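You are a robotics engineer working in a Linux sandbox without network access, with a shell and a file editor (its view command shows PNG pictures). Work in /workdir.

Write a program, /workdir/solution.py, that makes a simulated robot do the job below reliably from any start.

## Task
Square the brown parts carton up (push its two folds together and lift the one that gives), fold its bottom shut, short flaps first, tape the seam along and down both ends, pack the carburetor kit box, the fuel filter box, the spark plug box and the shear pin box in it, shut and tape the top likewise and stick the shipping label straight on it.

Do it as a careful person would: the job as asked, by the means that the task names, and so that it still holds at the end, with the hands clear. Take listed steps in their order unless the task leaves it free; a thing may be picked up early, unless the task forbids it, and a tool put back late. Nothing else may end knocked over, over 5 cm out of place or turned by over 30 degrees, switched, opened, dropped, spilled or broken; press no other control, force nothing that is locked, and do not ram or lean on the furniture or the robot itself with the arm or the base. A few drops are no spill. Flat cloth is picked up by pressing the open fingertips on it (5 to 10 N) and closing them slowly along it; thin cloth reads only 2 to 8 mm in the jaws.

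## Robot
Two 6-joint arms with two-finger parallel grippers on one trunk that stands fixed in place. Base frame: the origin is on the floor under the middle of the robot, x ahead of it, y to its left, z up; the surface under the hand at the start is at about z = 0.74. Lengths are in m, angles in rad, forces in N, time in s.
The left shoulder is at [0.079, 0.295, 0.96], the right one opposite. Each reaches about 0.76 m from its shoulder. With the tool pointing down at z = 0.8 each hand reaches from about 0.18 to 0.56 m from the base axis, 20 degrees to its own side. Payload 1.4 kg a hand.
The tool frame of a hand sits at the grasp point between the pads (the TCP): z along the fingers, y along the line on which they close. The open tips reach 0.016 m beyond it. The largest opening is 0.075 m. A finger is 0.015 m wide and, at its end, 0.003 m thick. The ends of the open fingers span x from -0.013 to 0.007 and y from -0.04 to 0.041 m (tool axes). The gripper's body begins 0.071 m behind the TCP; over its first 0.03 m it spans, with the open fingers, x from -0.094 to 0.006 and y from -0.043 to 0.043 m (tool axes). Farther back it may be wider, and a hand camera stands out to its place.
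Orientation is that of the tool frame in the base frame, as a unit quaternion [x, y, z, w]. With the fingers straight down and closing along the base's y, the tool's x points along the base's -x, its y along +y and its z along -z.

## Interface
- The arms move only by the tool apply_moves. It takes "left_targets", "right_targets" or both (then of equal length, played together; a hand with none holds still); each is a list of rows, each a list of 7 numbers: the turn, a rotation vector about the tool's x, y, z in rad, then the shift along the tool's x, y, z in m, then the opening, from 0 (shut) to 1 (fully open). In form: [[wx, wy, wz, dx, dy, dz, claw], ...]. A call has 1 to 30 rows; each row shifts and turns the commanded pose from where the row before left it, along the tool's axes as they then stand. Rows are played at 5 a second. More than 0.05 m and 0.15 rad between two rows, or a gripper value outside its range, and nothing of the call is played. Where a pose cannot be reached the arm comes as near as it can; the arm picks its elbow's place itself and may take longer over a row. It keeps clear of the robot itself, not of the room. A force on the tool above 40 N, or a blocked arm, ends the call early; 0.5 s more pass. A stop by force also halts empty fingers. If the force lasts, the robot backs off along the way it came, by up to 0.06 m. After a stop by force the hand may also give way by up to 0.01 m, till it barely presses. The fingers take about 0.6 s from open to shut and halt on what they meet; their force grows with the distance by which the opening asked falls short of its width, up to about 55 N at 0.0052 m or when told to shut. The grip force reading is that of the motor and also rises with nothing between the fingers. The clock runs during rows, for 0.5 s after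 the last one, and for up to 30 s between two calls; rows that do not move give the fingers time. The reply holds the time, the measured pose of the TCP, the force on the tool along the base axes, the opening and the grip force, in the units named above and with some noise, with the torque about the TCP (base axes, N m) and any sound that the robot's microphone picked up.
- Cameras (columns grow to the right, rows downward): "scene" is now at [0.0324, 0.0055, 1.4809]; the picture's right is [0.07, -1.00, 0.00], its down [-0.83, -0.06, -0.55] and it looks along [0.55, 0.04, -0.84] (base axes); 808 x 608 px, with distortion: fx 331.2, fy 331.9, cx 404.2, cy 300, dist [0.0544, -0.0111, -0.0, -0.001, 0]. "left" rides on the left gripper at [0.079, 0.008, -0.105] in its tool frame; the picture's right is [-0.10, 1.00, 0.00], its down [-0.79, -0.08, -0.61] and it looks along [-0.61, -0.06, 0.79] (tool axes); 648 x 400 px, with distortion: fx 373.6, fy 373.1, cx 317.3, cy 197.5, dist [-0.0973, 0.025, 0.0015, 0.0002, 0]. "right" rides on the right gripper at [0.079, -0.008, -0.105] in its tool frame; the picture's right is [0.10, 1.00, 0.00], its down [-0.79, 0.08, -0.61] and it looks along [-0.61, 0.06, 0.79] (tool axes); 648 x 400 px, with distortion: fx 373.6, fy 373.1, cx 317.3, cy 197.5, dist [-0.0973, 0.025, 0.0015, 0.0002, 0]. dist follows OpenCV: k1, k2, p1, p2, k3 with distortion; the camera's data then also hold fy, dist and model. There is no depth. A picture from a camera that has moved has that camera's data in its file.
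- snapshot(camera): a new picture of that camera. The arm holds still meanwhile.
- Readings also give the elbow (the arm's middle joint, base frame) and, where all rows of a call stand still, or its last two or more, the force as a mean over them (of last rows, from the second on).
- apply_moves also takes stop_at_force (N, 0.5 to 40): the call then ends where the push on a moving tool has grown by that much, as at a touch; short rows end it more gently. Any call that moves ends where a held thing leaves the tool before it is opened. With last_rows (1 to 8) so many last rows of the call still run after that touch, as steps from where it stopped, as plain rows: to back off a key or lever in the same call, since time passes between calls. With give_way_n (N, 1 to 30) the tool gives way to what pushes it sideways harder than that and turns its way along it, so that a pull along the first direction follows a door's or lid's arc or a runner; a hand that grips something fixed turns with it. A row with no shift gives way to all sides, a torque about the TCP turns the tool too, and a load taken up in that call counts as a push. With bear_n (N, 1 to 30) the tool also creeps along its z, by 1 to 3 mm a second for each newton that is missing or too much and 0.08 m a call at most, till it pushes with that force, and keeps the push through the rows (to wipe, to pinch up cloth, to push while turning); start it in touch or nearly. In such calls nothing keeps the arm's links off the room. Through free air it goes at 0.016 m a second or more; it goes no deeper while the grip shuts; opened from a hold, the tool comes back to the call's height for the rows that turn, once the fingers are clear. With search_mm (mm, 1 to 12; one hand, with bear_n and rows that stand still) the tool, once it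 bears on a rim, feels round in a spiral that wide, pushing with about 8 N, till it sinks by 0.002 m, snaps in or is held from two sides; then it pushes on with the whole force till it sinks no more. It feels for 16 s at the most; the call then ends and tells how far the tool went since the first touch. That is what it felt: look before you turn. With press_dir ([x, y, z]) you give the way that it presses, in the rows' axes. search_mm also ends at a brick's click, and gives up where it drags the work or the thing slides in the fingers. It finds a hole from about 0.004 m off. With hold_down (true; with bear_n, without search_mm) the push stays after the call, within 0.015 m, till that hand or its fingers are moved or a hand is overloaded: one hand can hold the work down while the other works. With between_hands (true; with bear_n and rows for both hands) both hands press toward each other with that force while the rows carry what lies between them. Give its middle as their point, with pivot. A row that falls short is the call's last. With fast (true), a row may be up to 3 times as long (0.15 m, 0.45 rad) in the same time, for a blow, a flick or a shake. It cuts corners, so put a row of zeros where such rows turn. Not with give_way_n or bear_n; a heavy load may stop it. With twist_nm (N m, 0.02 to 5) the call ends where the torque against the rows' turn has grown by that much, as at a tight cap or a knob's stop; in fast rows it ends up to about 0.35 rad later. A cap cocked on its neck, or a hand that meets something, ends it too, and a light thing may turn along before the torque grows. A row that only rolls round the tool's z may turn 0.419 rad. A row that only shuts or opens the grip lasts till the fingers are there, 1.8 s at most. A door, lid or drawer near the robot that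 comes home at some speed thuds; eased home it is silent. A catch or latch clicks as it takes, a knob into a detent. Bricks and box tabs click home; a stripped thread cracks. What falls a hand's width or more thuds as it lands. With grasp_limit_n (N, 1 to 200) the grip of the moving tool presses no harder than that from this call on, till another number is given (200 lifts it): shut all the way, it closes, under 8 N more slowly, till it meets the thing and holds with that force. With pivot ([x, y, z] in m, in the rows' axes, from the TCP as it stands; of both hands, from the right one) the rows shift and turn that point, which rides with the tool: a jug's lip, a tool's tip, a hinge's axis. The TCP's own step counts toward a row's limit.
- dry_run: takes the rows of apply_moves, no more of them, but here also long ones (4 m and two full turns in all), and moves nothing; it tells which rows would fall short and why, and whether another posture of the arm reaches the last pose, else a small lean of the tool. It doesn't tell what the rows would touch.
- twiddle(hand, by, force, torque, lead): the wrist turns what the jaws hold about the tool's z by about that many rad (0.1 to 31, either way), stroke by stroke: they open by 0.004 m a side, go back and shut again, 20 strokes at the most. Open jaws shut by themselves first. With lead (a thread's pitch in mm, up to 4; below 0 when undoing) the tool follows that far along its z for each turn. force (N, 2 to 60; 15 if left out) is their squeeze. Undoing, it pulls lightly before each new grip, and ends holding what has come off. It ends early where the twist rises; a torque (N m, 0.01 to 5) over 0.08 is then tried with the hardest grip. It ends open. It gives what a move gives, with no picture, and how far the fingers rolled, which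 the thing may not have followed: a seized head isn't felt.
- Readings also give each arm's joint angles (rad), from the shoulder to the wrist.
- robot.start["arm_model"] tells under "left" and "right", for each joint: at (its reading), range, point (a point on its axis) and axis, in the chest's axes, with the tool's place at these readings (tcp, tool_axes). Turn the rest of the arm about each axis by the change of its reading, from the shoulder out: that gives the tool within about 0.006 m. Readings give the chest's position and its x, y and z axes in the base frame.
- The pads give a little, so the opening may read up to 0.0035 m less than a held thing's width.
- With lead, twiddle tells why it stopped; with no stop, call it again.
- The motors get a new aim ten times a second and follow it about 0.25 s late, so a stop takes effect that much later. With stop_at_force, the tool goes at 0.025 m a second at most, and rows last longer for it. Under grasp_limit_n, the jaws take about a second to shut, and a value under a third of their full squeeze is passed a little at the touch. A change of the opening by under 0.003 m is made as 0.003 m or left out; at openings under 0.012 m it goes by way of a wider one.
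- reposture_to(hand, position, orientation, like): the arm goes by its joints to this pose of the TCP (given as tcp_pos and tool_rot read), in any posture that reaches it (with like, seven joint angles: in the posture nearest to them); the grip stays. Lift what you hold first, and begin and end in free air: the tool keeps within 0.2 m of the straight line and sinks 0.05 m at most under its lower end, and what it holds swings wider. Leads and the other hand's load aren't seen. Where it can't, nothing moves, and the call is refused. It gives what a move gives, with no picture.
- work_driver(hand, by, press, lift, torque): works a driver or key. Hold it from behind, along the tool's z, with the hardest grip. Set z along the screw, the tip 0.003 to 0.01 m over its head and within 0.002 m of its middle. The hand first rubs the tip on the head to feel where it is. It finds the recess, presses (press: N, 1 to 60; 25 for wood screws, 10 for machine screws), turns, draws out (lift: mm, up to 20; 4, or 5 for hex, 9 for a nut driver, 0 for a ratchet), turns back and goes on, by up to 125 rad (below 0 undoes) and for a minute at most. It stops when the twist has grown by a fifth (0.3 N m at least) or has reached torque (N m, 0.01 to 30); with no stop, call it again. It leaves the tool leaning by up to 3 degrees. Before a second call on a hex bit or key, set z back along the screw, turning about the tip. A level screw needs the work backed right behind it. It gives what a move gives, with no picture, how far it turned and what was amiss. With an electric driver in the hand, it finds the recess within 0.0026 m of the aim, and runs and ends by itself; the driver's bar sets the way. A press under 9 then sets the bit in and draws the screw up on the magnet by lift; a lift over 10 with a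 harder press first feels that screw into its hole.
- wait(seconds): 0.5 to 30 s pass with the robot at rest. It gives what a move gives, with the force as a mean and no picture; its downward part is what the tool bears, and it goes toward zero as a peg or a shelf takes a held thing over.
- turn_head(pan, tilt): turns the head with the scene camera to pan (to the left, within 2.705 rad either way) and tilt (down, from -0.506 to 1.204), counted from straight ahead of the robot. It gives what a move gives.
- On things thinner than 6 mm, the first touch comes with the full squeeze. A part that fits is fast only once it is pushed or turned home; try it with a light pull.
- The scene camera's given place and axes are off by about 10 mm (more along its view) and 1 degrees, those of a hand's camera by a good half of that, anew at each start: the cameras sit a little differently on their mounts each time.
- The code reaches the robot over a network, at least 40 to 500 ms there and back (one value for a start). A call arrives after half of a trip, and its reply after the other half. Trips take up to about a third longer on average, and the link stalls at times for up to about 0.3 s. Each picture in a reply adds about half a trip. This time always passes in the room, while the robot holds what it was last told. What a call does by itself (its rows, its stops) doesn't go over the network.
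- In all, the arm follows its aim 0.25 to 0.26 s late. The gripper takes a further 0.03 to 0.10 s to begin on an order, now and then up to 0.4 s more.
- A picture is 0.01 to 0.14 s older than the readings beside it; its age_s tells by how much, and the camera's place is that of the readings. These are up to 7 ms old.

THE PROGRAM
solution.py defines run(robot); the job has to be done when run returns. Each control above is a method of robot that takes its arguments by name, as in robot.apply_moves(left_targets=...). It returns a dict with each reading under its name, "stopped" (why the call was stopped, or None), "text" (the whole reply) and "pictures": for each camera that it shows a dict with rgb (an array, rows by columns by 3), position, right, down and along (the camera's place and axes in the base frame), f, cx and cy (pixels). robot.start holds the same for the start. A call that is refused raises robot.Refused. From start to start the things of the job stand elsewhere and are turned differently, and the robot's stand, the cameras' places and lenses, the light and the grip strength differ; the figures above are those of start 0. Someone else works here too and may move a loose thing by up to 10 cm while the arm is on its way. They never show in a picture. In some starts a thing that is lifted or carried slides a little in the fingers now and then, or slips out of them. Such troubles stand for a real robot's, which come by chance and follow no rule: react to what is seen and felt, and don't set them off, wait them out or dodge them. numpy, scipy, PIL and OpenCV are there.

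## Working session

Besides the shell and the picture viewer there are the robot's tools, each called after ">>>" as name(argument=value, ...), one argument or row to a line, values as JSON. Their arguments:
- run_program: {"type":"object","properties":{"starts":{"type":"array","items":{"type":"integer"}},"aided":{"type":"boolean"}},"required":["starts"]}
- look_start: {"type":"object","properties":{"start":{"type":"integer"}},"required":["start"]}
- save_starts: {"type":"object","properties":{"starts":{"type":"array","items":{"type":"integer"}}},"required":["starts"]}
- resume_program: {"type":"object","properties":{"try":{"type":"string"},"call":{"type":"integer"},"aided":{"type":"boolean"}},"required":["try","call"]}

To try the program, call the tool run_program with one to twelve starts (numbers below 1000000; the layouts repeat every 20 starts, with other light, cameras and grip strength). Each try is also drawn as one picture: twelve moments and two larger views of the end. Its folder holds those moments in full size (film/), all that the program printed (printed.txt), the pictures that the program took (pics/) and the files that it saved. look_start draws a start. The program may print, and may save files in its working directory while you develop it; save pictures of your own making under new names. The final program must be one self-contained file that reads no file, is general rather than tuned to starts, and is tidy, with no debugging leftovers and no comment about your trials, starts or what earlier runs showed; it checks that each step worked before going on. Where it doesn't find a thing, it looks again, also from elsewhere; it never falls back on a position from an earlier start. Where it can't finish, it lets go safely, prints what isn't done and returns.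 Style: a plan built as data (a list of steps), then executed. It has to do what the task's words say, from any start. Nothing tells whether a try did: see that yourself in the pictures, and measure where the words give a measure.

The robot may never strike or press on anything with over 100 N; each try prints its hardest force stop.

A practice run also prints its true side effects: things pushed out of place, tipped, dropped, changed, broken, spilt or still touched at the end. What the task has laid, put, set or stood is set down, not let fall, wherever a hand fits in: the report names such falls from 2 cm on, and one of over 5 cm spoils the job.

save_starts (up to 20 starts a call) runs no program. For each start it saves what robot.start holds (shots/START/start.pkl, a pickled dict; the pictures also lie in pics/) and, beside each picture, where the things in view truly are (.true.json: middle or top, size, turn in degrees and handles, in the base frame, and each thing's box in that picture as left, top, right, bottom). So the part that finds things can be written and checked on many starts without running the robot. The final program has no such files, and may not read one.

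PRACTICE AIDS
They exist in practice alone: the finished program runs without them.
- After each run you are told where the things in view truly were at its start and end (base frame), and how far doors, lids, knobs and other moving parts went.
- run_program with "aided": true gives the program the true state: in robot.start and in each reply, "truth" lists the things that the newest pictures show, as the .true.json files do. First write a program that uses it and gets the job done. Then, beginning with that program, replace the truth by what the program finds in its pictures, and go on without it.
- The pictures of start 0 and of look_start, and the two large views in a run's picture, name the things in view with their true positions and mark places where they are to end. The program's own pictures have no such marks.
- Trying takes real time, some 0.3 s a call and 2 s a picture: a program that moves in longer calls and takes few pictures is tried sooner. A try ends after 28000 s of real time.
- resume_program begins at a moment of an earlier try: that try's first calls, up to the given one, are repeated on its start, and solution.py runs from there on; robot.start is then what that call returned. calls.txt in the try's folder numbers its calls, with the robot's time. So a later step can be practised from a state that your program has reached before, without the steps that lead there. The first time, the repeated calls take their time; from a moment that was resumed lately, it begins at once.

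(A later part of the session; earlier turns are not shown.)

```bash
cd /workdir && cat src/64_flaps.py src/68_turn.py
```

```text
# ---------------------------------------------------------------------------------------------
# Folding the flaps
# ---------------------------------------------------------------------------------------------

@dataclass
class Fold:
    """A fingertip that turns a flap about its crease."""
    arm: Arm
    crease: np.ndarray
    inward: np.ndarray
    turns: dict             # the hand's bearing, tilt and roll at some angles of the flap
    grip: float
    radius: float = .055
    force: float = 4
    outward: float = 0
    at: np.ndarray = field(default_factory=TIP.copy)

    def ray(self, angle):
        return Z * cos(angle) + self.inward * sin(angle)

    def felt(self):
        """The fingertip's angle about the crease, and its distance from it."""
        offset = self.arm.point(self.at) - self.crease
        return nearest(atan(offset @ self.inward, offset[2]), 60), math.hypot(offset @ self.inward, offset[2])

    def goal(self, angle, push=NOTHING):
        return Goal(self.crease + self.radius * self.ray(angle), tool_along(angle, self.turns), self.grip, push, self.at)

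    def beside(self, inward, up, angle):
        return Goal(self.crease + self.inward * inward + Z * up, tool_along(angle, self.turns), self.grip, at=self.at)


def turn_flaps(body, folds, goal, steady=None, wiggle=NOTHING, enough=180, lead=14, most=10, tries=16):
    """Turn flaps in step, each with no more force than it needs, and tell if they got to their goals.

    With one flap alone, the other hand stays at the goal `steady` and takes up the level force.
    Beyond the angle `enough`, a flap that meets something counts as there.
    """
    goal, before, trim = np.full(len(folds), goal, float), None, NOTHING
    for _ in range(tries):
        angles, radii = np.array([fold.felt() for fold in folds]).T
        note('felt', angles, radii, [(fold.force, round(fold.outward * 10)) for fold in folds], trim)  #DEV
        stuck = np.zeros(len(folds), bool) if before is None else (
            (angles - before[0] < .3 * (before[1] - before[0])) & (before[1] - before[0] > 5))
        goal = np.where(stuck & (angles > enough), angles, goal)
        if (angles > goal - 3).all():
            return True
        stuck &= angles < enough
        targets = np.minimum(np.minimum(angles, angles.min() + lead) + lead, goal + 2)
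        sways = (1, -.7, 0) if stuck.any() and angles.max() > 50 else (0,)
        goals = {}
        for k, fold in enumerate(folds):
            fold.force = min(most, fold.force + stuck[k])
            fold.outward = float(np.clip(fold.outward + 100 * (fold.radius - radii[k]), -2.5, 2.5))
            between = (angles[k] + targets[k]) / 2
            push = fold.force * fold.ray(between + 90) + fold.outward * fold.ray(between)
            goals[fold.arm] = [fold.goal(targets[k], push + wiggle * sway * fold.arm.side) for sway in sways]
        if steady:
            other = body.other(fold.arm)
            trim = (trim + 120 * at_height(steady.place - other.point(steady.at), 0)).clip(-4, 4)
            goals[other] = [replace(steady, push=steady.push + trim - at_height(push, 0))]
        before = angles, targets
        body.move(goals, step=.012)
    return False


def short_folds(body, carton):
    bearing = carton.bearing
    return (Fold(body.left, carton.point(-.109, 0, -.008), carton.along,
                 {-45: (bearing, 42, 0), 0: (bearing, 24, 0), 25: (bearing, 25, 0), 60: (bearing, 35, 0),
                  100: (bearing, 42, 0), 145: (bearing, 30, 0)}, 1, .052),
            Fold(body.right, carton.point(.109, 0, -.008), -carton.along,
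                 {-45: (77, 52, 30), 0: (89, 52, 30), 45: (89, 48, 35), 90: (109, 41, 24), 145: (97, 28, 6)}, 0))


def spread_long_flaps(job):
    """Bend the long flaps a little outward; leaning in, they stand in the way of the short ones."""
    body, carton = job.body, job.see_carton()
    folds = [Fold(arm, carton.point(-.02, arm.side * .077, -.004), arm.side * carton.across, {0: turn}, 0, .06, 3)
             for arm, turn in zip(body.arms, ((-94, 25, -42), (carton.bearing + 110, 25, 110)))]
    ways = {fold.arm: [fold.beside(-.03, .11, 0), fold.beside(-.035, .055, 0), fold.goal(-12)] for fold in folds}
    approach(job, ways)
    turn_flaps(body, folds, 25, lead=10, most=6, tries=6)
    body.wait(2)
    body.look()  #DEV
    body.move({arm: way[::-1] for arm, way in ways.items()}, step=.02)
    job.park()


def crease_far_flap(body, near, far):
    """Make the far flap as soft as the spread near one; else the carton slides when both are pushed."""
    backing = near.beside(0, .004, -20)
    body.move({near.arm: [backing], far.arm: [far.goal(0, 2 * far.inward)]}, step=.012)
    turn_flaps(body, [far], 55, backing, most=7, tries=8)
    body.move({near.arm: [backing, near.beside(-.02, .02, -20), near.goal(-20)], far.arm: [far.goal(0)]}, step=.012)
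    far.force, far.outward = near.force, near.outward


def fold_short_flaps(job, bends):
    """Bend the near and the far flap well past shut, so that they spring back to about level."""
    body, carton = job.body, keep_in_place(job) if job.carton.quarters else job.see_carton()
    if carton.flaps[2:].max() > 35:
        return
    folds = short_folds(body, carton)
    edges = [(fold, Carton.FLAP * sin(angle), Carton.FLAP * cos(angle) - .02, angle)
             for fold, angle in zip(folds, np.minimum(carton.flaps, 0))]
    for fold, inward, _, _ in edges:
        job.travel(fold.arm, fold.beside(inward - .04, .11, -45))
    body.move({fold.arm: [fold.beside(inward - .035, up, angle)] for fold, inward, up, angle in edges})
    body.look()  #DEV
    body.move({fold.arm: [replace(fold.beside(inward - .005, up, angle), push=2 * fold.inward)]
               for fold, inward, up, angle in edges}, step=.012)
    if carton.quarters:
        crease_far_flap(body, *folds)
    if not turn_flaps(body, folds, 45, most=7, tries=9):
        body.move({fold.arm: [fold.beside(-.03, .055, 0), fold.beside(-.04, .11, -45)] for fold in folds}, step=.02)
        job.park()
        spread_long_flaps(job)
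        raise Trouble('the short flaps catch on the long ones')
    body.look()  #DEV
    for fold in folds:
        fold.force = 5
    turn_flaps(body, folds, bends, wiggle=carton.across * 3, enough=min(bends) - 12)
    body.wait(5)
    body.look()  #DEV
    body.move({fold.arm: [fold.beside(.045, .01, 90), fold.beside(.035, .05, 60), fold.beside(.015, .11, 60)]
               for fold in folds}, step=.02)
    job.park()
    if job.see_carton([90, 90, *carton.flaps[2:]]).flaps[1] < 55:
        raise Trouble('the far flap is not creased')


def long_folds(body, carton):
    along = -.07 if carton.quarters else -.02
    return (Fold(body.left, carton.point(along, .079, -.004), -carton.across,
                 {0: (-94, 52, -7), 90: (-94, 44, -42)}, 0, .058, 6, 1),
            Fold(body.right, carton.point(along, -.079, -.004), carton.across,
                 {angle: (carton.bearing + 90, tilt, 90) for angle, tilt in ((0, 55), (45, 46), (90, 40))}, 0, .054, 5))


def way_in(fold, flap):
    """A fingertip's way to the outside of a long flap that stands at this angle."""
    splay = min(flap, 0)
    return [fold.beside(.07 * sin(splay) - .035, .12, 0), fold.beside(.05 * sin(splay) - .03, .047, 0), fold.goal(splay)]


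def approach(job, ways):
    """Bring the hands in together along {arm: [over, near, there]}."""
    for arm, way in ways.items():
        job.travel(arm, way[0])
    for k, step in ((1, .03), (2, .012)):
        job.body.move({arm: [way[k]] for arm, way in ways.items()}, step=step)


def steadying(carton, left):
    """The left hand's way in to where it backs up the carton while the right long flap is folded.

    On the packed carton it stands astride the left flap, so that its inner finger holds down the
    near flap, which the boxes keep from being bent far enough to lie level by itself.
    """
    if carton.quarters:
        astride = Goal(carton.point(-.075, .075, -.012), tool(carton.bearing, 45), .6)
        return [astride.shifted(Z * .12), astride, astride.shifted(carton.across * -.018)]
    return [left.beside(-.035, .12, 0), left.beside(-.025, .032, 0), left.beside(0, .032, 0)]


def fold_long_flaps(job):
    """Press the long flaps shut, one after the other, until they are creased."""
    body, carton = job.body, job.see_carton()
    folds = left, right = long_folds(body, carton)
    over, near, steady = way = steadying(carton, left)
    approach(job, {left.arm: way, right.arm: way_in(right, carton.flaps[3])})
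    if not turn_flaps(body, [right], 35, steady, most=9, tries=9):
        raise Trouble('the long flap catches on the short ones')
    turn_flaps(body, [right], 87, steady)
    body.look()  #DEV
    body.move({left.arm: [near], right.arm: [right.goal(90, -8 * Z)]}, step=.012)
    pin, way = Goal(right.arm.point(), tool(carton.bearing + 90, 25, 90), 0, -9 * Z), way_in(left, carton.flaps[2])
    body.go(left.arm, *([over, *way[:2]] if carton.quarters else way[1:2]))
    body.move({left.arm: way[2:], right.arm: [pin]}, step=.012)
    body.look()  #DEV
    turn_flaps(body, [left], 87, pin)
    body.move({left.arm: [left.goal(90, -8 * Z)], right.arm: [pin]}, step=.012)
    body.wait(10)
    body.look()  #DEV
    body.move({fold.arm: [fold.goal(60), fold.goal(30), fold.beside(.01, .11, 30)] for fold in folds}, step=.02)
    job.park()
    if job.see_carton([90, 90, 53, 53]).flaps[2:].min() < 30:
        raise Trouble('a long flap is not creased')


# ---------------------------------------------------------------------------------------------
# Carrying the carton between both hands
# ---------------------------------------------------------------------------------------------

def palm(arm, place, bearing, pitch, out=0., squeeze=0., lift=0.):
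    """An open hand with the outer face of a finger flat on a long wall of a carton at this place.

    To stand farther `out`, it closes its fingers, which spares it room on its other side.
    """
    outward, closed = level(bearing + 90) * arm.side, max(0, out - .012)
    return Goal(place + outward * (Carton.WIDTH / 2 + Carton.BOARD + out - closed),
                tool(bearing, pitch) @ spin(X, 18 * arm.side), 1 - 2 * closed / WIDEST,
                Z * lift - outward * squeeze, vec(-.022, -arm.side * .052, -.02))


def carry(job, height, pitch, path, squeeze=7):
    """Squeeze the carton between both hands, take it through (place, bearing, pitch) and let go."""
    body, carton = job.body, job.carton
    start = at_height(carton.place, height), carton.bearing

    def hands(*poses, step=.012):
        body.move({arm: [palm(arm, *pose) for pose in poses] for arm in body.arms}, step=step, swing=.1)

    def palms():
        return np.array([arm.point(palm(arm, *start, 0).at) for arm in body.arms])

    for arm in body.arms:
        job.travel(arm, palm(arm, start[0] + Z * .02, start[1], min(pitch, 45), .045))
    hands((*start, pitch, .04), step=.025)
    hands((*start, pitch, .025), (*start, pitch, .012), (*start, pitch, .005), (*start, pitch, 0, squeeze))
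    body.look()  #DEV
    offset = palms().mean(0) - start[0]
    for pose in path[:-1]:
        note('span', size(np.subtract(*palms())))  #DEV
        if not .135 < size(np.subtract(*palms())) < .185:
            raise Trouble('the carton is not between the hands')
        hands((*pose, 0, squeeze, .5))
    body.look()  #DEV
    place, bearing, pitch = path[-1]
    carton.place, carton.bearing = at_height(place, TABLE), bearing
    place = place + at_height(place + offset - palms().mean(0), 0).clip(-.015, .015)
    note('lag', offset, place - path[-1][0])  #DEV
    hands((place + Z * .015, bearing, pitch, 0, squeeze, .5), (place - Z * .006, bearing, pitch, 0, squeeze))
    hands((place, bearing, pitch, .012), (place, bearing, pitch, .045))
    hands((place + Z * .02, bearing, max(pitch, 16), .045), step=.025)


def shift_carton(job, purpose):
    """Bring the carton to its pose for a purpose."""
    (place, bearing), carton = job.poses[purpose], job.see_carton()
    height = max(carton.middle[2] + .008, TABLE + .082)
    carry(job, height, 16, [(at_height(carton.place + (place - carton.place) * share, height + .018 * (share < 1)),
                             carton.bearing + (bearing - carton.bearing) * share, 16) for share in (0, .5, .99, 1)])
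    job.park()
    job.see_carton()


def keep_in_place(job, purpose='working', distance=.025, angles=(-4, 6)):
    """Find the carton, and bring it back to its pose if it has strayed."""
    (place, bearing), carton = job.poses[purpose], job.see_carton()
    if size(carton.place - place) > distance or not angles[0] < carton.bearing - bearing < angles[1]:
        shift_carton(job, purpose)
    return carton


def count_quarters(job):
    """See how far the carton has been tipped. Its outline hardly tells, but the tape on its upper face does."""
    carton = job.carton
    carton.quarters = 2
    middle, far = job.see_carton([0] * 4).shows_tape(job.view, (-.03, .075), TABLE + .183)
    carton.quarters, carton.flaps = (0, np.full(4, 90.)) if middle else (1 if far else 2, np.zeros(4))
    return carton.quarters


def quarter_turn(job, quarters):
    """Tip the carton a quarter turn away from the robot, in the air."""
    if count_quarters(job) >= quarters:
        return
    (place, bearing), carton = job.poses['turning'], keep_in_place(job, 'turning', .045, (-12, 12))
    low, high, end = ((.865, .925, .849), (.86, .90, .80))[carton.quarters]
    path = [(at_height(carton.place, (low + high) / 2), carton.bearing, 68)]
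    path += [(at_height(place, high), bearing, pitch) for pitch in (56, 37, 19, 0)]
    carry(job, low, 68, path + [(at_height(place, end), bearing, -17)], 9)
    job.park()
    if count_quarters(job) < quarters:
        raise Trouble('the carton has swung back between the hands')
```

```bash
cd /workdir && cat src/66_tape.py src/72_label.py
```

```text
# ---------------------------------------------------------------------------------------------
# The tape gun
# ---------------------------------------------------------------------------------------------

@dataclass
class GunGrip:
    """A grip on the gun's handle: the fingertips' place and the hand's axes, in the gun's axes."""
    tip: np.ndarray
    turn: np.ndarray

    def own(self, point):
        """A point of the gun in the tool frame."""
        return (point - self.tip) @ self.turn + TIP

    def goal(self, roller, axes, grip=0, **more):
        return Goal(roller, axes @ self.turn, grip, at=self.own(Gun.ROLLER), **more)

    def lying(self, gun, rise=0., grip=0, **more):
        return self.goal(gun.point(Gun.ROLLER + Z * rise), spin(Z, gun.bearing), grip, **more)

    def load(self):
        balls = np.r_[ball_row(-.05 * X, .05 * X, .016, 5), ball_row(vec(.18, -.02, 0), Gun.ROLLER, .024, 3),
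                      [[*(Gun.ROLL + .03 * level(angle)), .028] for angle in range(0, 360, 60)]]
        return Load(np.c_[self.own(balls[:, :3]), balls[:, 3]], Gun.WEIGHT, self.own(Gun.BALANCE))


# The gun can be reached as it lies only with the first grip, and can tape only with the second.
TURNING_GRIP = GunGrip(vec(0, 0, -.022), tool(0, 0))
TAPING_GRIP = GunGrip(vec(.05, 0, -.022), tool(0, 8, 180))


def grip_gun(job, hold):
    """Take the gun by its handle and lift it off the table."""
    body, gun = job.body, job.gun
    right = body.right
    job.find(gun)
    job.travel(right, hold.lying(gun, .07, .8))
    job.confirm(gun)
    body.go(right, hold.lying(gun, .03, .8))
    body.go(right, hold.lying(gun, 0, .8), step=.012)
    body.set_grip(right, 0, grasp_limit_n=200)
    if not .015 < right.opening < .027:
        raise Trouble('the handle of the tape gun is not between the fingers')
    right.load, right.put_back = hold.load(), partial(lay_gun, job, hold, replace(gun))
    job.gun_home = job.gun_home or replace(gun)
    body.go(right, hold.lying(gun, .01), hold.lying(gun, .045), step=.015)
    note('gun', DEV.gun_error(right, hold))  #DEV


def lay_gun(job, hold, spot):
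    """Lay the gun down at a spot and take the hand away."""
    body, right = job.body, job.body.right
    body.travel(right, hold.lying(spot, .05), job.blocks(job.gun))
    body.go(right, hold.lying(spot, .01), hold.lying(spot, -.002, bearing_load=False), step=.008)
    here = right.here()
    body.release(right, .8)
    job.gun.place, job.gun.bearing = spot.place, spot.bearing
    body.go(right, here.shifted(Z * .02), right.ease(here.shifted(Z * .09)))
    job.park(right)


def turning_spot(job):
    """A free spot near its own where the gun, turned crosswise, can be taken with either grip."""
    home, right = job.gun_home, job.body.right
    blocks = job.blocks(job.gun) + [upright(job.poses['working'][0], 0, .3, .36, .01)]
    spots = []
    for ahead in np.arange(-.14, .03, .02):
        for aside in np.arange(-.16, .05, .02):
            for bearing in home.bearing + np.arange(-150, -70, 10):
                roll = home.point(Gun.ROLL + vec(ahead, aside, 0))
                spots.append(Gun(roll - spin(Z, bearing) @ Gun.ROLL, bearing))

    def merit(spot):
        room = min(job.table.inset(np.array([spot.place, spot.middle])) - .02,
                   *(spot.block().floor_gap(block) for block in blocks))
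        if room < 0:
            return room - 1
        reach = min(right.comfort(hold.lying(spot, rise, .8), blocks)
                    for hold in (TURNING_GRIP, TAPING_GRIP) for rise in (0, .07))
        return min(reach, 10 * room, .3) - .3 * size(spot.middle - home.middle)

    return max(spots, key=merit)


def turn_gun(job):
    grip_gun(job, TURNING_GRIP)
    job.gun_spot = job.gun_spot or turning_spot(job)
    lay_gun(job, TURNING_GRIP, job.gun_spot)


def return_gun(job):
    grip_gun(job, TURNING_GRIP)
    lay_gun(job, TURNING_GRIP, job.gun_home)
    job.find(job.gun)
    if size(job.gun.block().middle - job.gun_home.block().middle) > .032 or abs(
            job.gun.bearing - job.gun_home.bearing) > 15:
        raise Trouble('the tape gun is not back in its place')


class Taping:
    """One run of the gun's roller: up the far end, along the seam and down the near end.

    The roller's place is counted along, across and up from the middle of the carton's upper face.
    `lean` is how far the handle leans toward the robot. Tape is heard to rip off the roll wherever
    it takes, and to snap where it is cut.
    """
    END, RADIUS = Carton.LENGTH / 2 + Carton.BOARD, .013
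    WALL, START, FINISH = END + RADIUS, -.049, -.053

    def __init__(self, job):
        self.job, self.body, self.carton = job, job.body, job.carton
        self.bias = vec(0, -.003, -.011)    # what the roller's place reads too much; the gun settles in the grip
        self.trim = NOTHING                 # added to the commands, to make up for the joints' friction
        self.hold = None                    # the left hand's goal
        self.rips = self.snaps = 0

    def roller(self):
        offset = self.body.right.point(TAPING_GRIP.own(Gun.ROLLER)) - self.carton.point(0, 0, 0)
        return offset @ spin(Z, self.carton.bearing) - self.bias

    def touching(self, axis, value):
        """The roller touches the carton, so along this axis its place is known."""
        self.bias = self.bias + axis * (self.roller() @ axis - value)

    def goal(self, along, up, lean, ahead=0., down=0.):
        carton = self.carton
        return TAPING_GRIP.goal(carton.point(*(self.bias + self.trim + (along, 0, up))),
                                spin(Z, carton.bearing) @ spin(Y, -lean) @ np.c_[-Z, X, -Y],
                                push=carton.along * ahead - Z * down)

    def roll(self, along, up, lean, ahead=0., down=0., step=.008):
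        """Move the roller while it pushes; the left hand pushes back."""
        free = vec(0, 1, down == 0)
        self.trim = self.trim * free
        goals = {self.body.right: [self.goal(along, up, lean, ahead, down)]}
        if self.hold:
            goals[self.body.left] = [replace(self.hold, push=self.hold.push - self.carton.along * ahead * .7)]
        self.body.heard = ''
        self.body.move(goals, step=step)
        self.trim = (self.trim + (vec(0, 0, up) - self.roller()) * free * (0, .7, .5)).clip(-.02, .02)
        self.rips += self.body.heard.count('rip')
        self.snaps += self.body.heard.count('snap')
        note('roller', self.roller(), DEV.true_roller(self), self.trim[1:])  #DEV

    def straddle(self):
        """The open left hand presses both long flaps shut, near the end that is taped last.

        Its fingers then close in toward the seam, where they have more leverage.
        """
        body, carton = self.body, self.carton
        press = Goal(carton.point(-.07, 0, 0), tool(carton.bearing, 38), 1)
        gaping = Z * .06 * cos(min(90, *carton.flaps[2:]))
        self.job.travel(body.left, press.shifted(Z * .09))
        body.go(body.left, press.shifted(gaping), press.shifted(.4 * gaping, push=-8 * Z),
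                press.shifted(.2 * gaping, push=-11 * Z), step=.012)
        for grip in np.linspace(.9, .45, 6):
            centring = (300 * at_height(press.place - body.left.point(), 0)).clip(-2.5, 2.5)
            body.go(body.left, *[replace(press, grip=grip, push=centring - 12 * Z)] * 2, step=.012)
        self.hold = replace(press, grip=grip, push=-12 * Z)
        note('straddle', (body.left.point() - press.place) @ spin(Z, carton.bearing))  #DEV
        seen = replace(carton, flaps=np.full(4, 90.))
        if seen.find(body.look(), clutter=self.job.clutter).quality > .85 and size(seen.place - carton.place) < .015:
            note('shifted', (seen.place - carton.place) @ spin(Z, carton.bearing), float(seen.bearing - carton.bearing))  #DEV
            carton.place, carton.bearing = seen.place, seen.bearing

    def start(self):
        """Bring the roller against the far end, and press till the tape takes there."""
        self.body.travel(self.body.right, self.goal(self.WALL + .035, .05, 5), self.job.blocks(self.job.gun))
        self.roll(self.WALL + .03, self.START + .008, 2, step=.02)
        for along in np.arange(self.WALL + .005, self.WALL - .07, -.012):
            self.roll(along, self.START, 2)
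            if self.roller()[0] - along > .016:
                break
        else:
            raise Trouble('the roller does not meet the far end of the carton')
        for force, rise in zip((7, 7, 7.5, 8, 8.5), np.linspace(.004, .012, 5)):
            self.touching(X, self.WALL)
            self.roll(self.WALL, self.START + rise, 2, -force)
            if self.rips:
                return force
        raise Trouble('the tape does not take on the far end')

    def far_end(self, force):
        self.touching(X, self.WALL)
        up = self.roller()[2]
        while self.roller()[0] > self.WALL - .02:
            up += .01 if up < -.02 else .005
            if up > .045:
                raise Trouble('the roller does not get over the far edge of the carton')
            push = np.interp(self.roller()[2], (-.013, -.005), (force, 3))
            self.roll(self.WALL, up, np.interp(up, (-.03, .03), (2, 10)), -push)
        if self.rips < 2:
            raise Trouble('the tape does not run up the far end')
        self.roll(min(self.roller()[0], .095), self.RADIUS, 12, 0, 7)
        if abs(self.roller()[2] - self.RADIUS) > .018:
            raise Trouble('the roller is not on top of the carton')
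        self.touching(Z, self.RADIUS)
        note('bias', self.bias)  #DEV

    def seam(self):
        body, carton = self.body, self.carton
        for along in (.07, .045, .02):
            if along < self.roller()[0]:
                self.roll(along, self.RADIUS, 13, -1, 7)
        here, self.hold = body.left.here(), None
        body.go(body.left, here, *[here.shifted(spin(Z, carton.bearing) @ step) for step in (
            vec(-.02, 0, .015), vec(-.05, 0, .03), vec(-.06, .05, .05), vec(-.03, .18, .06))], step=.015)
        for along, lean in ((-.01, 14), (-.04, 19), (-.065, 32), (-.085, 48)):
            self.roll(along, self.RADIUS, lean, -1, 7)

    def near_edge(self):
        """The left hand braces the carton while the roller drops over its near edge."""
        body, carton = self.body, self.carton
        brace = Goal(carton.point(.045, .022, 0), tool(carton.bearing - 42, 29, -30), 0)
        body.go(body.left, body.left.ease(brace.shifted(carton.across * .08 + Z * .07)), brace.shifted(Z * .025))
        self.hold = replace(brace, push=-9 * Z)
        body.go(body.left, brace, self.hold, step=.012)
        self.roll(-.095, self.RADIUS, 48, 0, 6)
        self.touching(Z, self.RADIUS)
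        along = self.roller()[0]
        while self.roller()[2] > self.RADIUS - .006 and along > -.17:
            along -= .005
            self.roll(along, self.RADIUS, 48, 0, np.interp(along, (-.118, -.106), (3.5, 6)))
        for _ in range(4):
            self.roll(min(-self.WALL, self.roller()[0]), -.018, 48)
            if self.roller()[2] < -.013:
                return
        raise Trouble('the roller does not get down over the near edge of the carton')

    def near_end(self):
        """Roll down the near end, and bring the blade in to cut the tape."""
        body, rips = self.body, self.rips
        self.roll(-self.WALL, -.018, 48, 3)
        for up in (-.018, -.03, -.042, self.FINISH):
            self.roll(-self.WALL, up, 48, 7)
        torn, depth = self.snaps, self.roller()[2]
        for lean in (40, 32, 24):
            if self.snaps == torn:
                self.roll(-self.WALL, self.FINISH, lean, 5)
        self.roll(-self.WALL - .03, -.045, 30)
        here, self.hold = body.left.here(), None
        body.go(body.left, here, body.left.ease(here.shifted(self.carton.across * .06 + Z * .06)), step=.02)
        self.job.park(body.left)
        self.roll(-self.WALL - .035, .06, 22, step=.02)
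        if torn or self.rips < rips + 2 or depth > -.035:
            raise Trouble('the tape does not run in one piece down the near end')


def take_gun(job):
    keep_in_place(job)
    grip_gun(job, TAPING_GRIP)


def tape(job):
    run = Taping(job)
    run.straddle()
    run.far_end(run.start())
    job.body.look()  #DEV
    run.seam()
    job.body.look()  #DEV
    run.near_edge()
    run.near_end()
    job.body.look()  #DEV


def put_gun(job):
    lay_gun(job, TAPING_GRIP, job.gun_spot)
    carton = job.see_carton([90] * 4)
    if not carton.shows_tape(job.view, np.linspace(-.085, .085, 10), carton.point(0, 0, -.003)[2]).all():
        raise Trouble('the tape does not run all along the seam')


# ---------------------------------------------------------------------------------------------
# The label
# ---------------------------------------------------------------------------------------------

LABEL_ASIDE = .031      # the label goes on the left half of the top, as the leaflet shows


@dataclass
class LabelGrip:
    """A pinch on the label's end: the hand's bearing against the label, and the fingertips' place."""
    skew: float
    depth: float = .016
    aside: float = 0.
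    droop: float = 14.

    def goal(self, place, bearing, pitch, gap=0.):
        """The label's pinched end, pitched down, has its centre line at this place."""
        axes = spin(Z, bearing) @ spin(Y, pitch)
        return Goal(place + axes[:, 1] * self.aside, axes @ tool(self.skew, 90, -90), gap / WIDEST)

    def shape(self, tip, turn):
        """The strips of the label, as it hangs from the fingers."""
        axes = turn @ tool(self.skew, 90, -90).T
        free, side = Label.LENGTH - self.depth, axes[:, 1] * Label.WIDTH / 2
        steps = [-self.depth * X, *(spin(Y, share * self.droop) @ X * free / 3 for share in (.6, 1, 1.15))]
        line = tip - axes[:, 1] * self.aside + np.r_[[steps[0], NOTHING], np.cumsum(steps[1:], 0)] @ axes.T
        return [np.array([a - side, a + side, b + side, b - side]) for a, b in zip(line, line[1:])]


def under_label(label, skew, tilt, along, up, gap):
    """The hand with its lower fingertip so far in from the label's free edge, and so far above it."""
    return Goal(label.place + level(label.bearing) * (along - Label.LENGTH / 2) + Z * up,
                tool(label.bearing + skew, tilt, -90), gap / WIDEST, at=vec(0, gap / 2, TIP[2]))


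def take_label(job):
    """Pinch the label's overhanging end by its faces and peel it off the feeder."""
    body, label, right = job.body, job.label, job.body.right
    job.find(label)
    blocks = [block.grown(-.008) for block in job.blocks(label)[:-1]]

    def merit(grip):
        ease = min(right.comfort(under_label(label, *grip, along, up, .034), blocks)
                   for along, up in ((.016, -.013), (-.02, -.013), (.026, .1)))
        return min(ease, .2) - .003 * abs(grip[0]) - .002 * abs(grip[1] - 50)

    skew, tilt = max(((skew, tilt) for skew in (0, -10, -20, 10, 20) for tilt in (32, 40, 50, 60, 70)), key=merit)
    job.travel(right, under_label(label, skew, tilt, -.04, .03, .034).shifted(level(label.bearing - 90) * .02))
    body.wait(.5)
    seen = replace(label)
    fit = seen.refine(body.look(right))
    note('label', skew, tilt, seen.place - label.place, seen.bearing - label.bearing, round(fit.quality * 100))  #DEV
    if fit.quality < .5 or size(seen.place - label.place) > .02:
        raise Trouble('the label is not where it was')
    label.place = seen.place
    below = .004 + .011 * cos(tilt) / sin(tilt)
    trim = body.creep(right, *[under_label(label, skew, tilt, along, up, .034) for along, up in (
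        (-.025, -.005), (-.012, -below), (0, -below), (.008, -below), (.016, -below))])
    body.look(right)  #DEV
    body.go(right, *[under_label(label, skew, tilt, .018, up, gap).shifted(trim) for up, gap in (
        (-.6 * below, .026), (-.003, .018), (0, .01), (.002, 0), (.002, 0), (.002, 0))], grasp_limit_n=200)
    body.look(right)  #DEV
    body.go(right, *[under_label(label, skew, tilt, along, up, 0) for along, up in (
        (.016, .018), (.02, .035), (.026, .06), (.026, .1))], step=.008)
    left_behind = replace(label).refine(body.look(right))
    note('left behind', round(left_behind.quality * 100), DEV.label(job) if job.carton else '')  #DEV
    if left_behind.quality > .5:
        body.set_grip(right, .5)
        raise Trouble('the label is still on its feeder')
    body.go(right, right.ease(under_label(label, skew, 65, .02, .15, 0)))
    job.label_grip, right.put_back = LabelGrip(skew), partial(return_label, job, skew, tilt)


def return_label(job, skew, tilt):
    body, right = job.body, job.body.right
    over, down, away = (under_label(job.label, skew, tilt, *spot) for spot in ((0, .1, 0), (.016, .003, 0), (-.04, 0, .02)))
    job.travel(right, over)
    body.go(right, down, step=.008)
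    body.release(right, away.grip)
    body.go(right, away, step=.008)


def see_label_grip(job):
    """How the label truly sits in the fingers."""
    right, view = job.body.right, job.body.look()
    fit = Fit(view, Label.evidence(view), lambda values: LabelGrip(*values).shape(right.point(), right.turn()),
              [np.add(astuple(job.label_grip), (turn, 0, 0, 0)) for turn in (-12, 0, 12)],
              (4, .004, .004, 4), hidden(view))
    note('held', fit.values[[0, 3]], fit.values[1:3], round(fit.quality * 100), round(fit.seen * 100), DEV.label(job))  #DEV
    if fit.quality < .6:
        raise Trouble('the label is not in the fingers')
    job.label_grip = LabelGrip(*fit.values)


def lay_label(job):
    """Lay the label's free end on the carton, pin it there, and draw the fingers from the other end."""
    body, carton = job.body, job.carton
    left, right = body.arms

    def held(up, pitch, gap=0., back=0.):
        free = Label.LENGTH - job.label_grip.depth
        along = Label.LENGTH / 2 - math.sqrt(free ** 2 - min(up, .045) ** 2) - back
        return job.label_grip.goal(carton.point(along, LABEL_ASIDE, up - .003), carton.bearing, pitch, gap)

    job.travel(right, held(.12, 15))
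    for _ in range(2):
        body.go(right, held(.065, 8))
        body.wait(.5)
        see_label_grip(job)
    trim = body.creep(right, *[held(up, pitch) for up, pitch in ((.058, 12), (.05, 18), (.035, 24))])
    right.put_back = None
    body.go(right, *[held(up, 24).shifted(at_height(trim, 0)) for up in (.025, .015, .007)], step=.006)
    body.look()  #DEV
    pin = Goal(carton.point(.035, LABEL_ASIDE, -.003), tool(carton.bearing - 80, 38), .35)
    job.travel(left, pin.shifted(Z * .05))
    body.go(left, pin.shifted(Z * .01), replace(pin, push=-6 * Z), step=.01)
    body.go(right, *[held(up, 24, .01, back) for up, back in (
        (.011, 0), (.011, 0), (.011, 0), (.012, .01), (.015, .025), (.02, .04))], step=.006)
    body.look(right)  #DEV
    body.go(right, held(.06, 30, .01, .04).shifted(-carton.across * .06))
    body.go(left, pin, pin.shifted(Z * .04))
    job.park(right)
    note('laid', DEV.label(job))  #DEV


def press_label(job):
    """Press the label on, strip by strip, and check that it lies straight on the top."""
    body, carton, left = job.body, job.carton, job.body.left
    spots = [Goal(carton.point(along, LABEL_ASIDE, -.003), tool(carton.bearing - 10, 30), grip)
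             for grip, way in ((.75, 1), (.25, -1)) for along in np.linspace(.046, -.046, 6) * way]
    job.travel(left, spots[0].shifted(Z * .04))
    for spot in spots:
        body.go(left, spot.shifted(Z * .012), spot, *[replace(spot, push=-7 * Z)] * 3, spot, spot.shifted(Z * .015),
                step=.015)
    body.go(left, spots[-1].shifted(Z * .05))
    job.park()
    job.see_carton()
    stuck = Label(carton.point(0, LABEL_ASIDE, 0), carton.bearing, carton.point(0, 0, -.003)[2])
    fit = stuck.refine(job.view)
    along, across, _ = np.abs((stuck.place - carton.place) @ spin(Z, carton.bearing))
    note('stuck', float(along), float(across), float(stuck.bearing - carton.bearing), round(fit.quality * 100), DEV.label(job))  #DEV
    if fit.quality < .7 or along > .045 or across > .043 or abs(stuck.bearing - carton.bearing) > 8:
        raise Trouble('the label does not lie straight on the top')
```

```bash
cd /workdir && cat src/50_things.py
```

```text
# ---------------------------------------------------------------------------------------------
# The things, and how to find them
# ---------------------------------------------------------------------------------------------

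# Colours after balancing on the grey table: least and greatest hue, and the saturation at an edge.
BROWN = (22, 40, .22)
ORANGE = (20, 40, .56)
RED = (-18, 14, .33)
GUN_COLOURS = (-18, 40, .52)


def balanced(view):
    """Hue, saturation and brightness, such that the table is grey and of brightness 1."""
    if not hasattr(view, 'hsv'):
        spots = np.array([(x, y, TABLE) for x in np.arange(.25, .62, .01) for y in np.arange(-.6, .5, .01)])
        u, v = view.pixels(spots).round().astype(int).T
        seen = (u >= 0) & (u < view.rgb.shape[1]) & (v >= 0) & (v < view.rgb.shape[0])
        colours = view.rgb[v[seen], u[seen]][~hidden(view)[v[seen], u[seen]]] + 1.
        colours = colours[np.ptp(colours, axis=1) < .3 * colours.max(1)]
        grey = np.median(colours, axis=0) if len(colours) > 20 else vec(115, 115, 115)
        view.hsv = cv2.cvtColor(((view.rgb + 1.) / grey).astype(np.float32), cv2.COLOR_RGB2HSV)
    return view.hsv


def outline(view, points):
    return cv2.convexHull(view.pixels(points).astype(np.float32))[:, 0]


def covered(view, blocks):
    mask = np.zeros(view.rgb.shape[:2], np.uint8)
    for block in blocks:
        cv2.fillConvexPoly(mask, outline(view, block.corners()).round().astype(np.int32), 1)
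    return mask > 0


def hidden(view, blocks=()):
    """The pixels that the robot or these blocks may cover."""
    mask = np.zeros(view.rgb.shape[:2], np.uint8)
    depths = (view.robot[:, :3] - view.place) @ view.axes[:, 2]
    for pixel, radius, depth in zip(view.pixels(view.robot[:, :3]), view.robot[:, 3], depths):
        if depth > .03:
            slant = math.hypot(1, size(view.slopes(pixel)) / 2)
            cv2.circle(mask, pixel.astype(int).tolist(), int((radius + .003) * slant / depth * view.focus[0] + 2), 1, -1)
    return (mask > 0) | covered(view, [*blocks, *([] if view.side else [BASE_PLATE])])


def tinted(view, colour):
    """For each pixel, from 1 where it has this colour to -1 where it has not."""
    low, high, edge = colour
    hue, saturation, brightness = cv2.split(balanced(view))
    inside = (high - low) / 2 - np.abs(nearest(hue, (low + high) / 2) - (low + high) / 2)
    return np.minimum.reduce([(saturation - edge) / .12, inside / 3, (brightness - .2) / .05]).clip(-1, 1)


def without_lettering(view, evidence):
    return cv2.morphologyEx(evidence, cv2.MORPH_CLOSE, np.ones((21, 21) if view.side else (7, 7)))


def patches(evidence, least=25):
    """The pixels of each connected patch, largest first."""
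    mask = cv2.morphologyEx((evidence > 0).astype(np.uint8), cv2.MORPH_CLOSE, np.ones((3, 3), np.uint8))
    _, labels, stats, _ = cv2.connectedComponentsWithStats(mask)
    order = [n for n in np.argsort(-stats[:, cv2.CC_STAT_AREA]) if n and stats[n, cv2.CC_STAT_AREA] >= least]
    return [np.argwhere(labels == n)[:, ::-1] for n in order[:12]]


def within_reach(point):
    return -.05 < point[0] < .8 and abs(point[1]) < .75


class Fit:
    """Lays the outline of a shape over the evidence in a picture.

    A shape is a function from numbers to solids, each given by its corners. `cover` tells how well
    the pixels within the outline agree, `spill` how much of its border is of the same colour, and
    `seen` how much of it is in view.
    """

    def __init__(self, view, evidence, shape, starts, steps, unknown):
        self.view, self.shape = view, shape
        pixels = view.pixels(np.concatenate([solid for start in starts for solid in shape(start)]))
        pad = 8 + .15 * np.ptp(pixels, axis=0).max()
        self.corner = np.floor(pixels.min(0) - pad).clip(-500, 1000)
        self.extent = np.ceil(pixels.max(0) + pad - self.corner).clip(1, 900).astype(int)
        self.zoom = float(np.clip(300 / self.extent.max(), .5, 4))
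        self.known, self.evidence = self.cut(~unknown), self.cut(np.where(unknown, 0, evidence))
        self.values = self.refine(np.array(max(starts, key=self.score), float), steps)
        inside = self.draw(self.values) > 127
        border = (cv2.dilate(inside.astype(np.uint8), np.ones((17, 17), np.uint8)) > 0) & ~cv2.dilate(
            inside.astype(np.uint8), np.ones((7, 7), np.uint8)).astype(bool)
        self.seen = self.known[inside].sum() / max(1, inside.sum())
        self.cover = (self.evidence[inside] > 0).sum() / max(1, self.known[inside].sum())
        self.spill = (self.evidence[border] > 0).sum() / max(1, self.known[border].sum())
        self.quality = self.cover - self.spill if self.seen > .3 else 0

    def cut(self, picture):
        return cv2.warpAffine(picture.astype(np.float32), np.c_[np.eye(2), -self.corner] * self.zoom,
                              (self.extent * self.zoom).astype(int).tolist())

    def polygon(self, solid):
        return (((outline(self.view, solid) - self.corner) * self.zoom).clip(-5000, 5000) * 16).astype(np.int32)

    def draw(self, values):
        mask = np.zeros(self.evidence.shape, np.uint8)
        for solid in self.shape(values):
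            cv2.fillConvexPoly(mask, self.polygon(solid), 255, cv2.LINE_AA, 4)
        return mask

    def score(self, values):
        return float(np.vdot(self.draw(values).astype(np.float32), self.evidence)) / 255

    def refine(self, values, steps):
        for scale in (1, .3):
            simplex = values + np.r_[[np.zeros(len(steps))], np.diag(steps) * scale]
            values = minimize(lambda tried: -self.score(tried), values, method='Nelder-Mead', options=dict(
                initial_simplex=simplex, maxfev=50 * len(steps), xatol=1, fatol=.3)).x
        return values


class CartonFit(Fit):
    """A fit of faces that are each of even brightness; later faces cover earlier ones.

    The numbers are x, y, bearing, shear and the flaps' angles. The last five leave their
    expected values only for good evidence.
    """

    def __init__(self, view, evidence, shape, starts, steps, unknown):
        self.expected, self.shade = starts[0][3:], None
        super().__init__(view, evidence, shape, starts, steps, unknown)

    def score(self, values):
        if self.shade is None:
            self.shade = self.cut(np.log(balanced(self.view)[..., 2] + .3))
        faces = np.zeros(self.evidence.shape, np.uint8)
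        for n, face in enumerate(self.shape(values), 1):
            cv2.fillConvexPoly(faces, self.polygon(face), n, cv2.LINE_8, 4)
        counted = (faces > 0) & (self.known > .9)
        labels, shade = faces[counted], self.shade[counted]
        means = np.bincount(labels, shade) / np.bincount(labels).clip(1)
        uneven = np.minimum(np.abs(shade - means[labels]) * 1.5, .6).sum()
        surprise = 25 * np.log1p(((values[3:] - self.expected) / 8) ** 2).sum() + 10 * abs(values[3])
        return float(self.evidence[counted].sum() - uneven - surprise * self.zoom ** 2)

    def refine(self, values, steps):
        values = np.r_[super().refine(values, steps)[:4], values[4:]]
        for k in range(4, len(values)):
            values = max((np.r_[values[:k], angle, values[k + 1:]] for angle in range(-40, 100, 8)), key=self.score)
        return super().refine(values, steps)


def thickest(patch):
    """The pixel that lies deepest inside a patch."""
    corner = patch.min(0) - 1
    mask = np.zeros(np.ptp(patch, axis=0) + 3, np.uint8)
    mask[tuple((patch - corner).T)] = 1
    return corner + np.unravel_index(cv2.distanceTransform(mask, cv2.DIST_L2, 5).argmax(), mask.shape)


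def search(view, evidence, shape, height, bearings, unknown, centre=lambda patch: patch.mean(0), least=.65):
    """Fit a shape of x, y and bearing to each patch that may be it; returns the best fit or None."""
    fits = []
    for patch in patches(np.where(unknown, 0, evidence)):
        middle = view.on_level(centre(patch), height)[0]
        starts = [vec(*middle[:2], bearing) for bearing in bearings]
        expected = cv2.contourArea(outline(view, np.concatenate(shape(starts[0]))))
        if within_reach(middle) and .12 < len(patch) / max(expected, 1) < 2.5:
            fits.append(Fit(view, evidence, shape, starts, (.008, .008, 8), unknown))
    best = max(fits, key=lambda fit: fit.quality * min(1, fit.seen + .3), default=None)
    return best if best and best.quality > least else None


@dataclass(eq=False)
class Box:
    name: str
    measures: tuple
    colour: tuple
    place: np.ndarray = None
    bearing: float = 0.
    packed: bool = False

    def block(self, values=None):
        x, y, bearing = (*self.place[:2], self.bearing) if values is None else values
        return upright((x, y), bearing, *self.measures)

    def shape(self, values):
        return [self.block(values).corners()]

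    def evidence(self, view):
        return without_lettering(view, tinted(view, self.colour))

    def find(self, view, blocks=()):
        fit = search(view, self.evidence(view), self.shape, TABLE + self.measures[2] * .7, range(0, 180, 15),
                     hidden(view, blocks))
        if fit:
            self.place, self.bearing = at_height(fit.values, TABLE), fit.values[2]
        return fit

    def refine(self, view):
        """Fit it again, near where it is thought to be; a small part of it in view will do."""
        fit = Fit(view, self.evidence(view), self.shape, [(*self.place[:2], self.bearing)], (.008, .008, 5), hidden(view))
        self.place, self.bearing = at_height(fit.values, TABLE), fit.values[2]
        return fit if fit.seen > .1 and fit.cover - fit.spill > .6 else None


@dataclass(eq=False)
class Gun:
    """The tape gun. Its own axes: x from the handle's middle to the roller, z up as it lies."""
    place: np.ndarray = None
    bearing: float = 0.
    name = 'tape gun'
    HEIGHT = TABLE + .029
    ROLL = vec(.1244, .024, 0)
    ROLLER = vec(.231, -.032, 0)
    BALANCE, WEIGHT = vec(.11, .01, 0), 4.5
    SOLIDS = (Block(NOTHING, np.eye(3), vec(.06, .011, .015)).corners(),
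              ROLL + [level(angle) * .054 + Z * z for angle in range(0, 360, 20) for z in (-.025, .025)])

    def point(self, own):
        return self.place + spin(Z, self.bearing) @ own

    @property
    def middle(self):
        return self.point(self.ROLL)

    def block(self):
        return upright(self.point(vec(.093, .017, 0)), self.bearing, .307, .125, .06)

    @staticmethod
    def evidence(view):
        return tinted(view, GUN_COLOURS)

    def find(self, view, blocks=()):
        def shape(values):
            return [at_height(values, self.HEIGHT) + (solid - self.ROLL) @ spin(Z, values[2]).T for solid in self.SOLIDS]

        fit = search(view, self.evidence(view), shape, self.HEIGHT, range(0, 360, 4), hidden(view, blocks), thickest, .7)
        if fit:
            self.bearing = nearest(fit.values[2], -50)
            self.place = at_height(fit.values, self.HEIGHT) - spin(Z, self.bearing) @ self.ROLL
        return fit


@dataclass(eq=False)
class Label:
    """The label, lying level. The bearing points away from the end that overhangs its feeder."""
    place: np.ndarray = None
    bearing: float = 0.
    height: float = TABLE + .075
    name = 'shipping label'
    LENGTH, WIDTH = .114, .076

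    def block(self, values=None):
        x, y, bearing = (*self.place[:2], self.bearing) if values is None else values
        return upright((x, y), bearing, self.LENGTH, self.WIDTH, 0, self.height)

    def shape(self, values):
        return [self.block(values).corners()]

    def feeder(self):
        return upright(self.place + level(self.bearing) * .026, self.bearing, .125, .125, .075)

    @staticmethod
    def evidence(view):
        _, saturation, brightness = cv2.split(balanced(view))
        white = np.minimum((brightness - 1.35) / .25, (.25 - saturation) / .05).clip(-1, 1)
        return without_lettering(view, white)

    def find(self, view, blocks=()):
        fit = search(view, self.evidence(view), self.shape, self.height, range(0, 180, 15), hidden(view, blocks))
        if fit:
            self.place = at_height(fit.values, self.height)
            self.bearing = nearest(fit.values[2], heading(self.place) / 2, 180)
        return fit

    def refine(self, view):
        """Fit it again, near where it is thought to be."""
        fit = Fit(view, self.evidence(view), self.shape, [(*self.place[:2], self.bearing)], (.008, .008, 5), hidden(view))
        self.place, self.bearing = at_height(fit.values, self.height), fit.values[2]
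        return fit


@dataclass(eq=False)
class FlatCarton:
    """The folded carton. The bearing points from its bottom flaps to its top flaps."""
    place: np.ndarray = None
    bearing: float = 0.
    name = 'flat carton'

    def block(self, values=None):
        x, y, bearing = (*self.place[:2], self.bearing) if values is None else values
        return upright((x, y), bearing, .256, .361, .009)

    @property
    def middle(self):
        return self.place

    def point(self, ahead, left, up):
        return self.place + spin(Z, self.bearing) @ vec(ahead, left, up)

    def way_to(self, spot):
        return size(spot.place - self.place) + abs(spot.bearing - self.bearing) / 500

    def toward(self, spot, share):
        """Part way to a spot. It turns late, when it is clear of its old neighbours."""
        return FlatCarton(self.place + (spot.place - self.place) * share,
                          self.bearing + (spot.bearing - self.bearing) * share ** 2)

    @staticmethod
    def evidence(view):
        return cv2.morphologyEx(np.minimum(tinted(view, BROWN), -Gun.evidence(view)), cv2.MORPH_CLOSE, np.ones((5, 5)))

    def find(self, view, blocks=()):
        fit = search(view, self.evidence(view), lambda values: [self.block(values).corners()], TABLE + .009,
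                     range(-90, 90, 6), hidden(view, blocks))
        if fit:
            self.place, self.bearing = at_height(fit.values, TABLE), nearest(fit.values[2], 0, 180)
        return fit


@dataclass(eq=False)
class Carton:
    """The squared carton. The bearing runs along its seam, away from the robot.

    `flaps` are the angles of the near, far, left and right flap of the end that is being shut:
    0 is in line with the wall, 90 is shut. `quarters` counts the quarter turns from bottom up.
    """
    place: np.ndarray
    bearing: float
    flaps: np.ndarray
    quarters: int = 0
    shear: float = 0.
    name = 'carton'
    LENGTH, WIDTH, HEIGHT, FLAP, BOARD = .21, .15, .106, .075, .0037

    @property
    def along(self):
        return level(self.bearing)

    @property
    def across(self):
        return level(self.bearing + 90)

    @property
    def middle(self):
        return at_height(self.place, TABLE + (.129, .109, .0567)[self.quarters])

    def point(self, along, across, up):
        """A point, counted from the middle of the shut upper face."""
        return self.middle + self.along * along + self.across * across + Z * (self.HEIGHT / 2 + self.BOARD + up)

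    def block(self):
        if self.quarters == 1:
            return upright(self.place - self.along * .036, self.bearing, .19, .165, .22)
        height = self.point(0, 0, self.FLAP * max(0, *map(cos, self.flaps)))[2] - TABLE
        near, far, left, right = (self.FLAP * sin(max(0, -angle)) for angle in self.flaps)
        return upright(self.place + (self.along * (far - near) + self.across * (left - right)) / 2, self.bearing,
                       .22 + near + far, .16 + left + right, height)

    def faces(self, eye):
        """The floor, the walls and the flaps, in the order in which they cover each other."""
        rim = np.array([X * along * (self.LENGTH + self.BOARD) + level(90 + self.shear) * across * (self.WIDTH + self.BOARD)
                        + Z * self.HEIGHT for along, across in ((-1, -1), (-1, 1), (1, 1), (1, -1))]) / 2
        drop, walls, flaps = Z * (.181 if self.quarters == 0 else .109), [], []
        for k, angle in zip((0, 2, 1, 3), self.flaps):
            a, b = rim[k], rim[(k + 1) % 4]
            walls.append([a - drop, b - drop, b, a])
            slot, rise = unit(b - a) * .002, Z * self.BOARD * (sin(angle) / 2 - (k % 2 == 0))
            a, b = a + slot + rise, b - slot + rise
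            reach = (Z * cos(angle) + unit(np.cross(slot, Z)) * sin(angle)) * (self.FLAP + self.BOARD / 2 * sin(angle))
            flaps.append([a, b, b + reach, a + reach])
        axes = spin(Z, self.bearing) @ spin(Y, -90 * (self.quarters == 1))
        floor, walls, flaps = (self.middle + np.array(part) @ axes.T for part in ([rim - drop], walls, flaps))
        return [*floor, *(face for part in (walls, flaps)
                          for face in sorted(part, key=lambda face: -size(face[2:].mean(0) - eye)))]

    def find(self, view, blocks=(), clutter=False):
        def posed(values):
            return replace(self, place=at_height(values, TABLE), bearing=values[2],
                           shear=values[3] * (self.quarters != 1), flaps=values[4:] if len(values) > 4 else self.flaps)

        evidence, unknown = tinted(view, BROWN), hidden(view, blocks) | clutter
        solid = cv2.morphologyEx((evidence > 0).astype(np.uint8), cv2.MORPH_CLOSE, np.ones((5, 5), np.uint8))
        evidence[binary_erosion(binary_fill_holes(solid), iterations=2)] = 1
        places = [view.on_level(patch.mean(0), self.point(0, 0, -.04)[2])[0]
                  for patch in patches(np.where(unknown, 0, evidence), 3000)]
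        places = [self.place] + [place for place in places if size((place - self.place)[:2]) < .16]
        count = 4 if self.quarters == 1 else 8
        starts = [np.r_[place[:2], self.bearing + turn, 0, self.flaps][:count] for place in places for turn in (-15, 0, 15)]
        fit = CartonFit(view, evidence, lambda values: posed(values).faces(view.place), starts,
                        (.008, .008, 5, 5, 10, 10, 10, 10)[:count], unknown)
        vars(self).update(vars(posed(fit.values)))
        return fit

    def shows_tape(self, view, alongs, z):
        """Whether the centre line is more colourful than the card beside it, at each of these places."""
        spots = np.array([at_height(self.place + self.along * along, z) for along in alongs])
        saturation = cv2.blur(balanced(view)[..., 1], (3, 3))
        on, left, right = (saturation[tuple(view.pixels(spots + self.across * aside).round().astype(int).T[::-1])]
                           for aside in (0, .05, -.05))
        note('tape', (on - np.maximum(left, right)) / 10)  #DEV
        return on > np.maximum(left, right) + .15


def find_leaflet(marks):
    """The leaning board with the instructions, as the plane that holds the most marks."""
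    marks = marks[(marks[:, 2] > TABLE + .02) & (marks[:, 2] < TABLE + .3) & (marks[:, 0] < .9)]
    best = []
    for bearing in range(-70, 71):
        axes = spin(Z, bearing) @ spin(Y, 27)
        depths = marks @ axes[:, 0]
        for depth in np.arange(.1, .5, .004) - TABLE * sin(27) + .25:
            on = np.abs(depths - depth) < .005
            if on.sum() > len(best):
                best, found = marks[on], (axes, depth)
    if len(best) < 20:
        return None
    axes, depth = found
    across = np.percentile(best @ axes[:, 1], (3, 97)).mean()
    middle = axes @ vec(depth, across, (TABLE + .133 - depth * axes[2, 0]) / axes[2, 2])
    return Block(middle, axes, vec(.004, .23, .155))


def find_table(view, blocks):
    """Lay the outline of the table top over the edges of the grey that the head sees."""
    step, depth, width = .005, 150, 270
    _, saturation, brightness = cv2.split(balanced(view))
    grey = np.minimum((.25 - saturation) / .1, (.55 - np.abs(np.log(brightness))) / .2).clip(0, 1)
    layers = np.dstack([np.log(view.rgb + 10.), grey]).astype(np.float32)
    layers[hidden(view, blocks) | binary_dilation(view.rgb.max(2) == 0, iterations=3)] = np.nan
    cells = np.arange(-200, 200) * step

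    def best(bearing):
        spots = vec(.55, -.05, TABLE) + cells[:, None, None] * level(bearing) + cells[:, None] * level(bearing + 90)
        pixels = view.pixels(spots).reshape(*spots.shape[:2], 2).astype(np.float32)
        above = cv2.remap(layers, pixels, None, cv2.INTER_LINEAR, borderValue=[np.nan] * 4)
        score = .6 * cv2.blur(np.nan_to_num(above[..., 3] - .5), (width, depth))
        for axis, half, side in ((0, depth // 2, (width, 1)), (1, width // 2, (1, depth))):
            contrast = np.minimum(np.linalg.norm(np.gradient(above[..., :3], axis=axis), axis=2) / .1, 1)
            for way in (-1, 1):
                edge = np.nan_to_num(contrast * np.roll(above[..., 3], 2 * way, axis))
                score += np.roll(cv2.blur(edge, side), -way * half, axis)
        peak = np.unravel_index(score.argmax(), score.shape)
        return score[peak], upright(spots[peak], bearing, depth * step, width * step, 0)

    return max(map(best, np.arange(-60, 61, 1.)), key=lambda pair: pair[0])[1]


def boxes():
    return [Box('carburetor kit box', (.100, .054, .034), (200, 245, .3)),
            Box('fuel filter box', (.085, .042, .042), (90, 150, .24)),
            Box('spark plug box', (.088, .050, .026), (41, 66, .4)),
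            Box('shear pin box', (.070, .045, .030), RED)]
```

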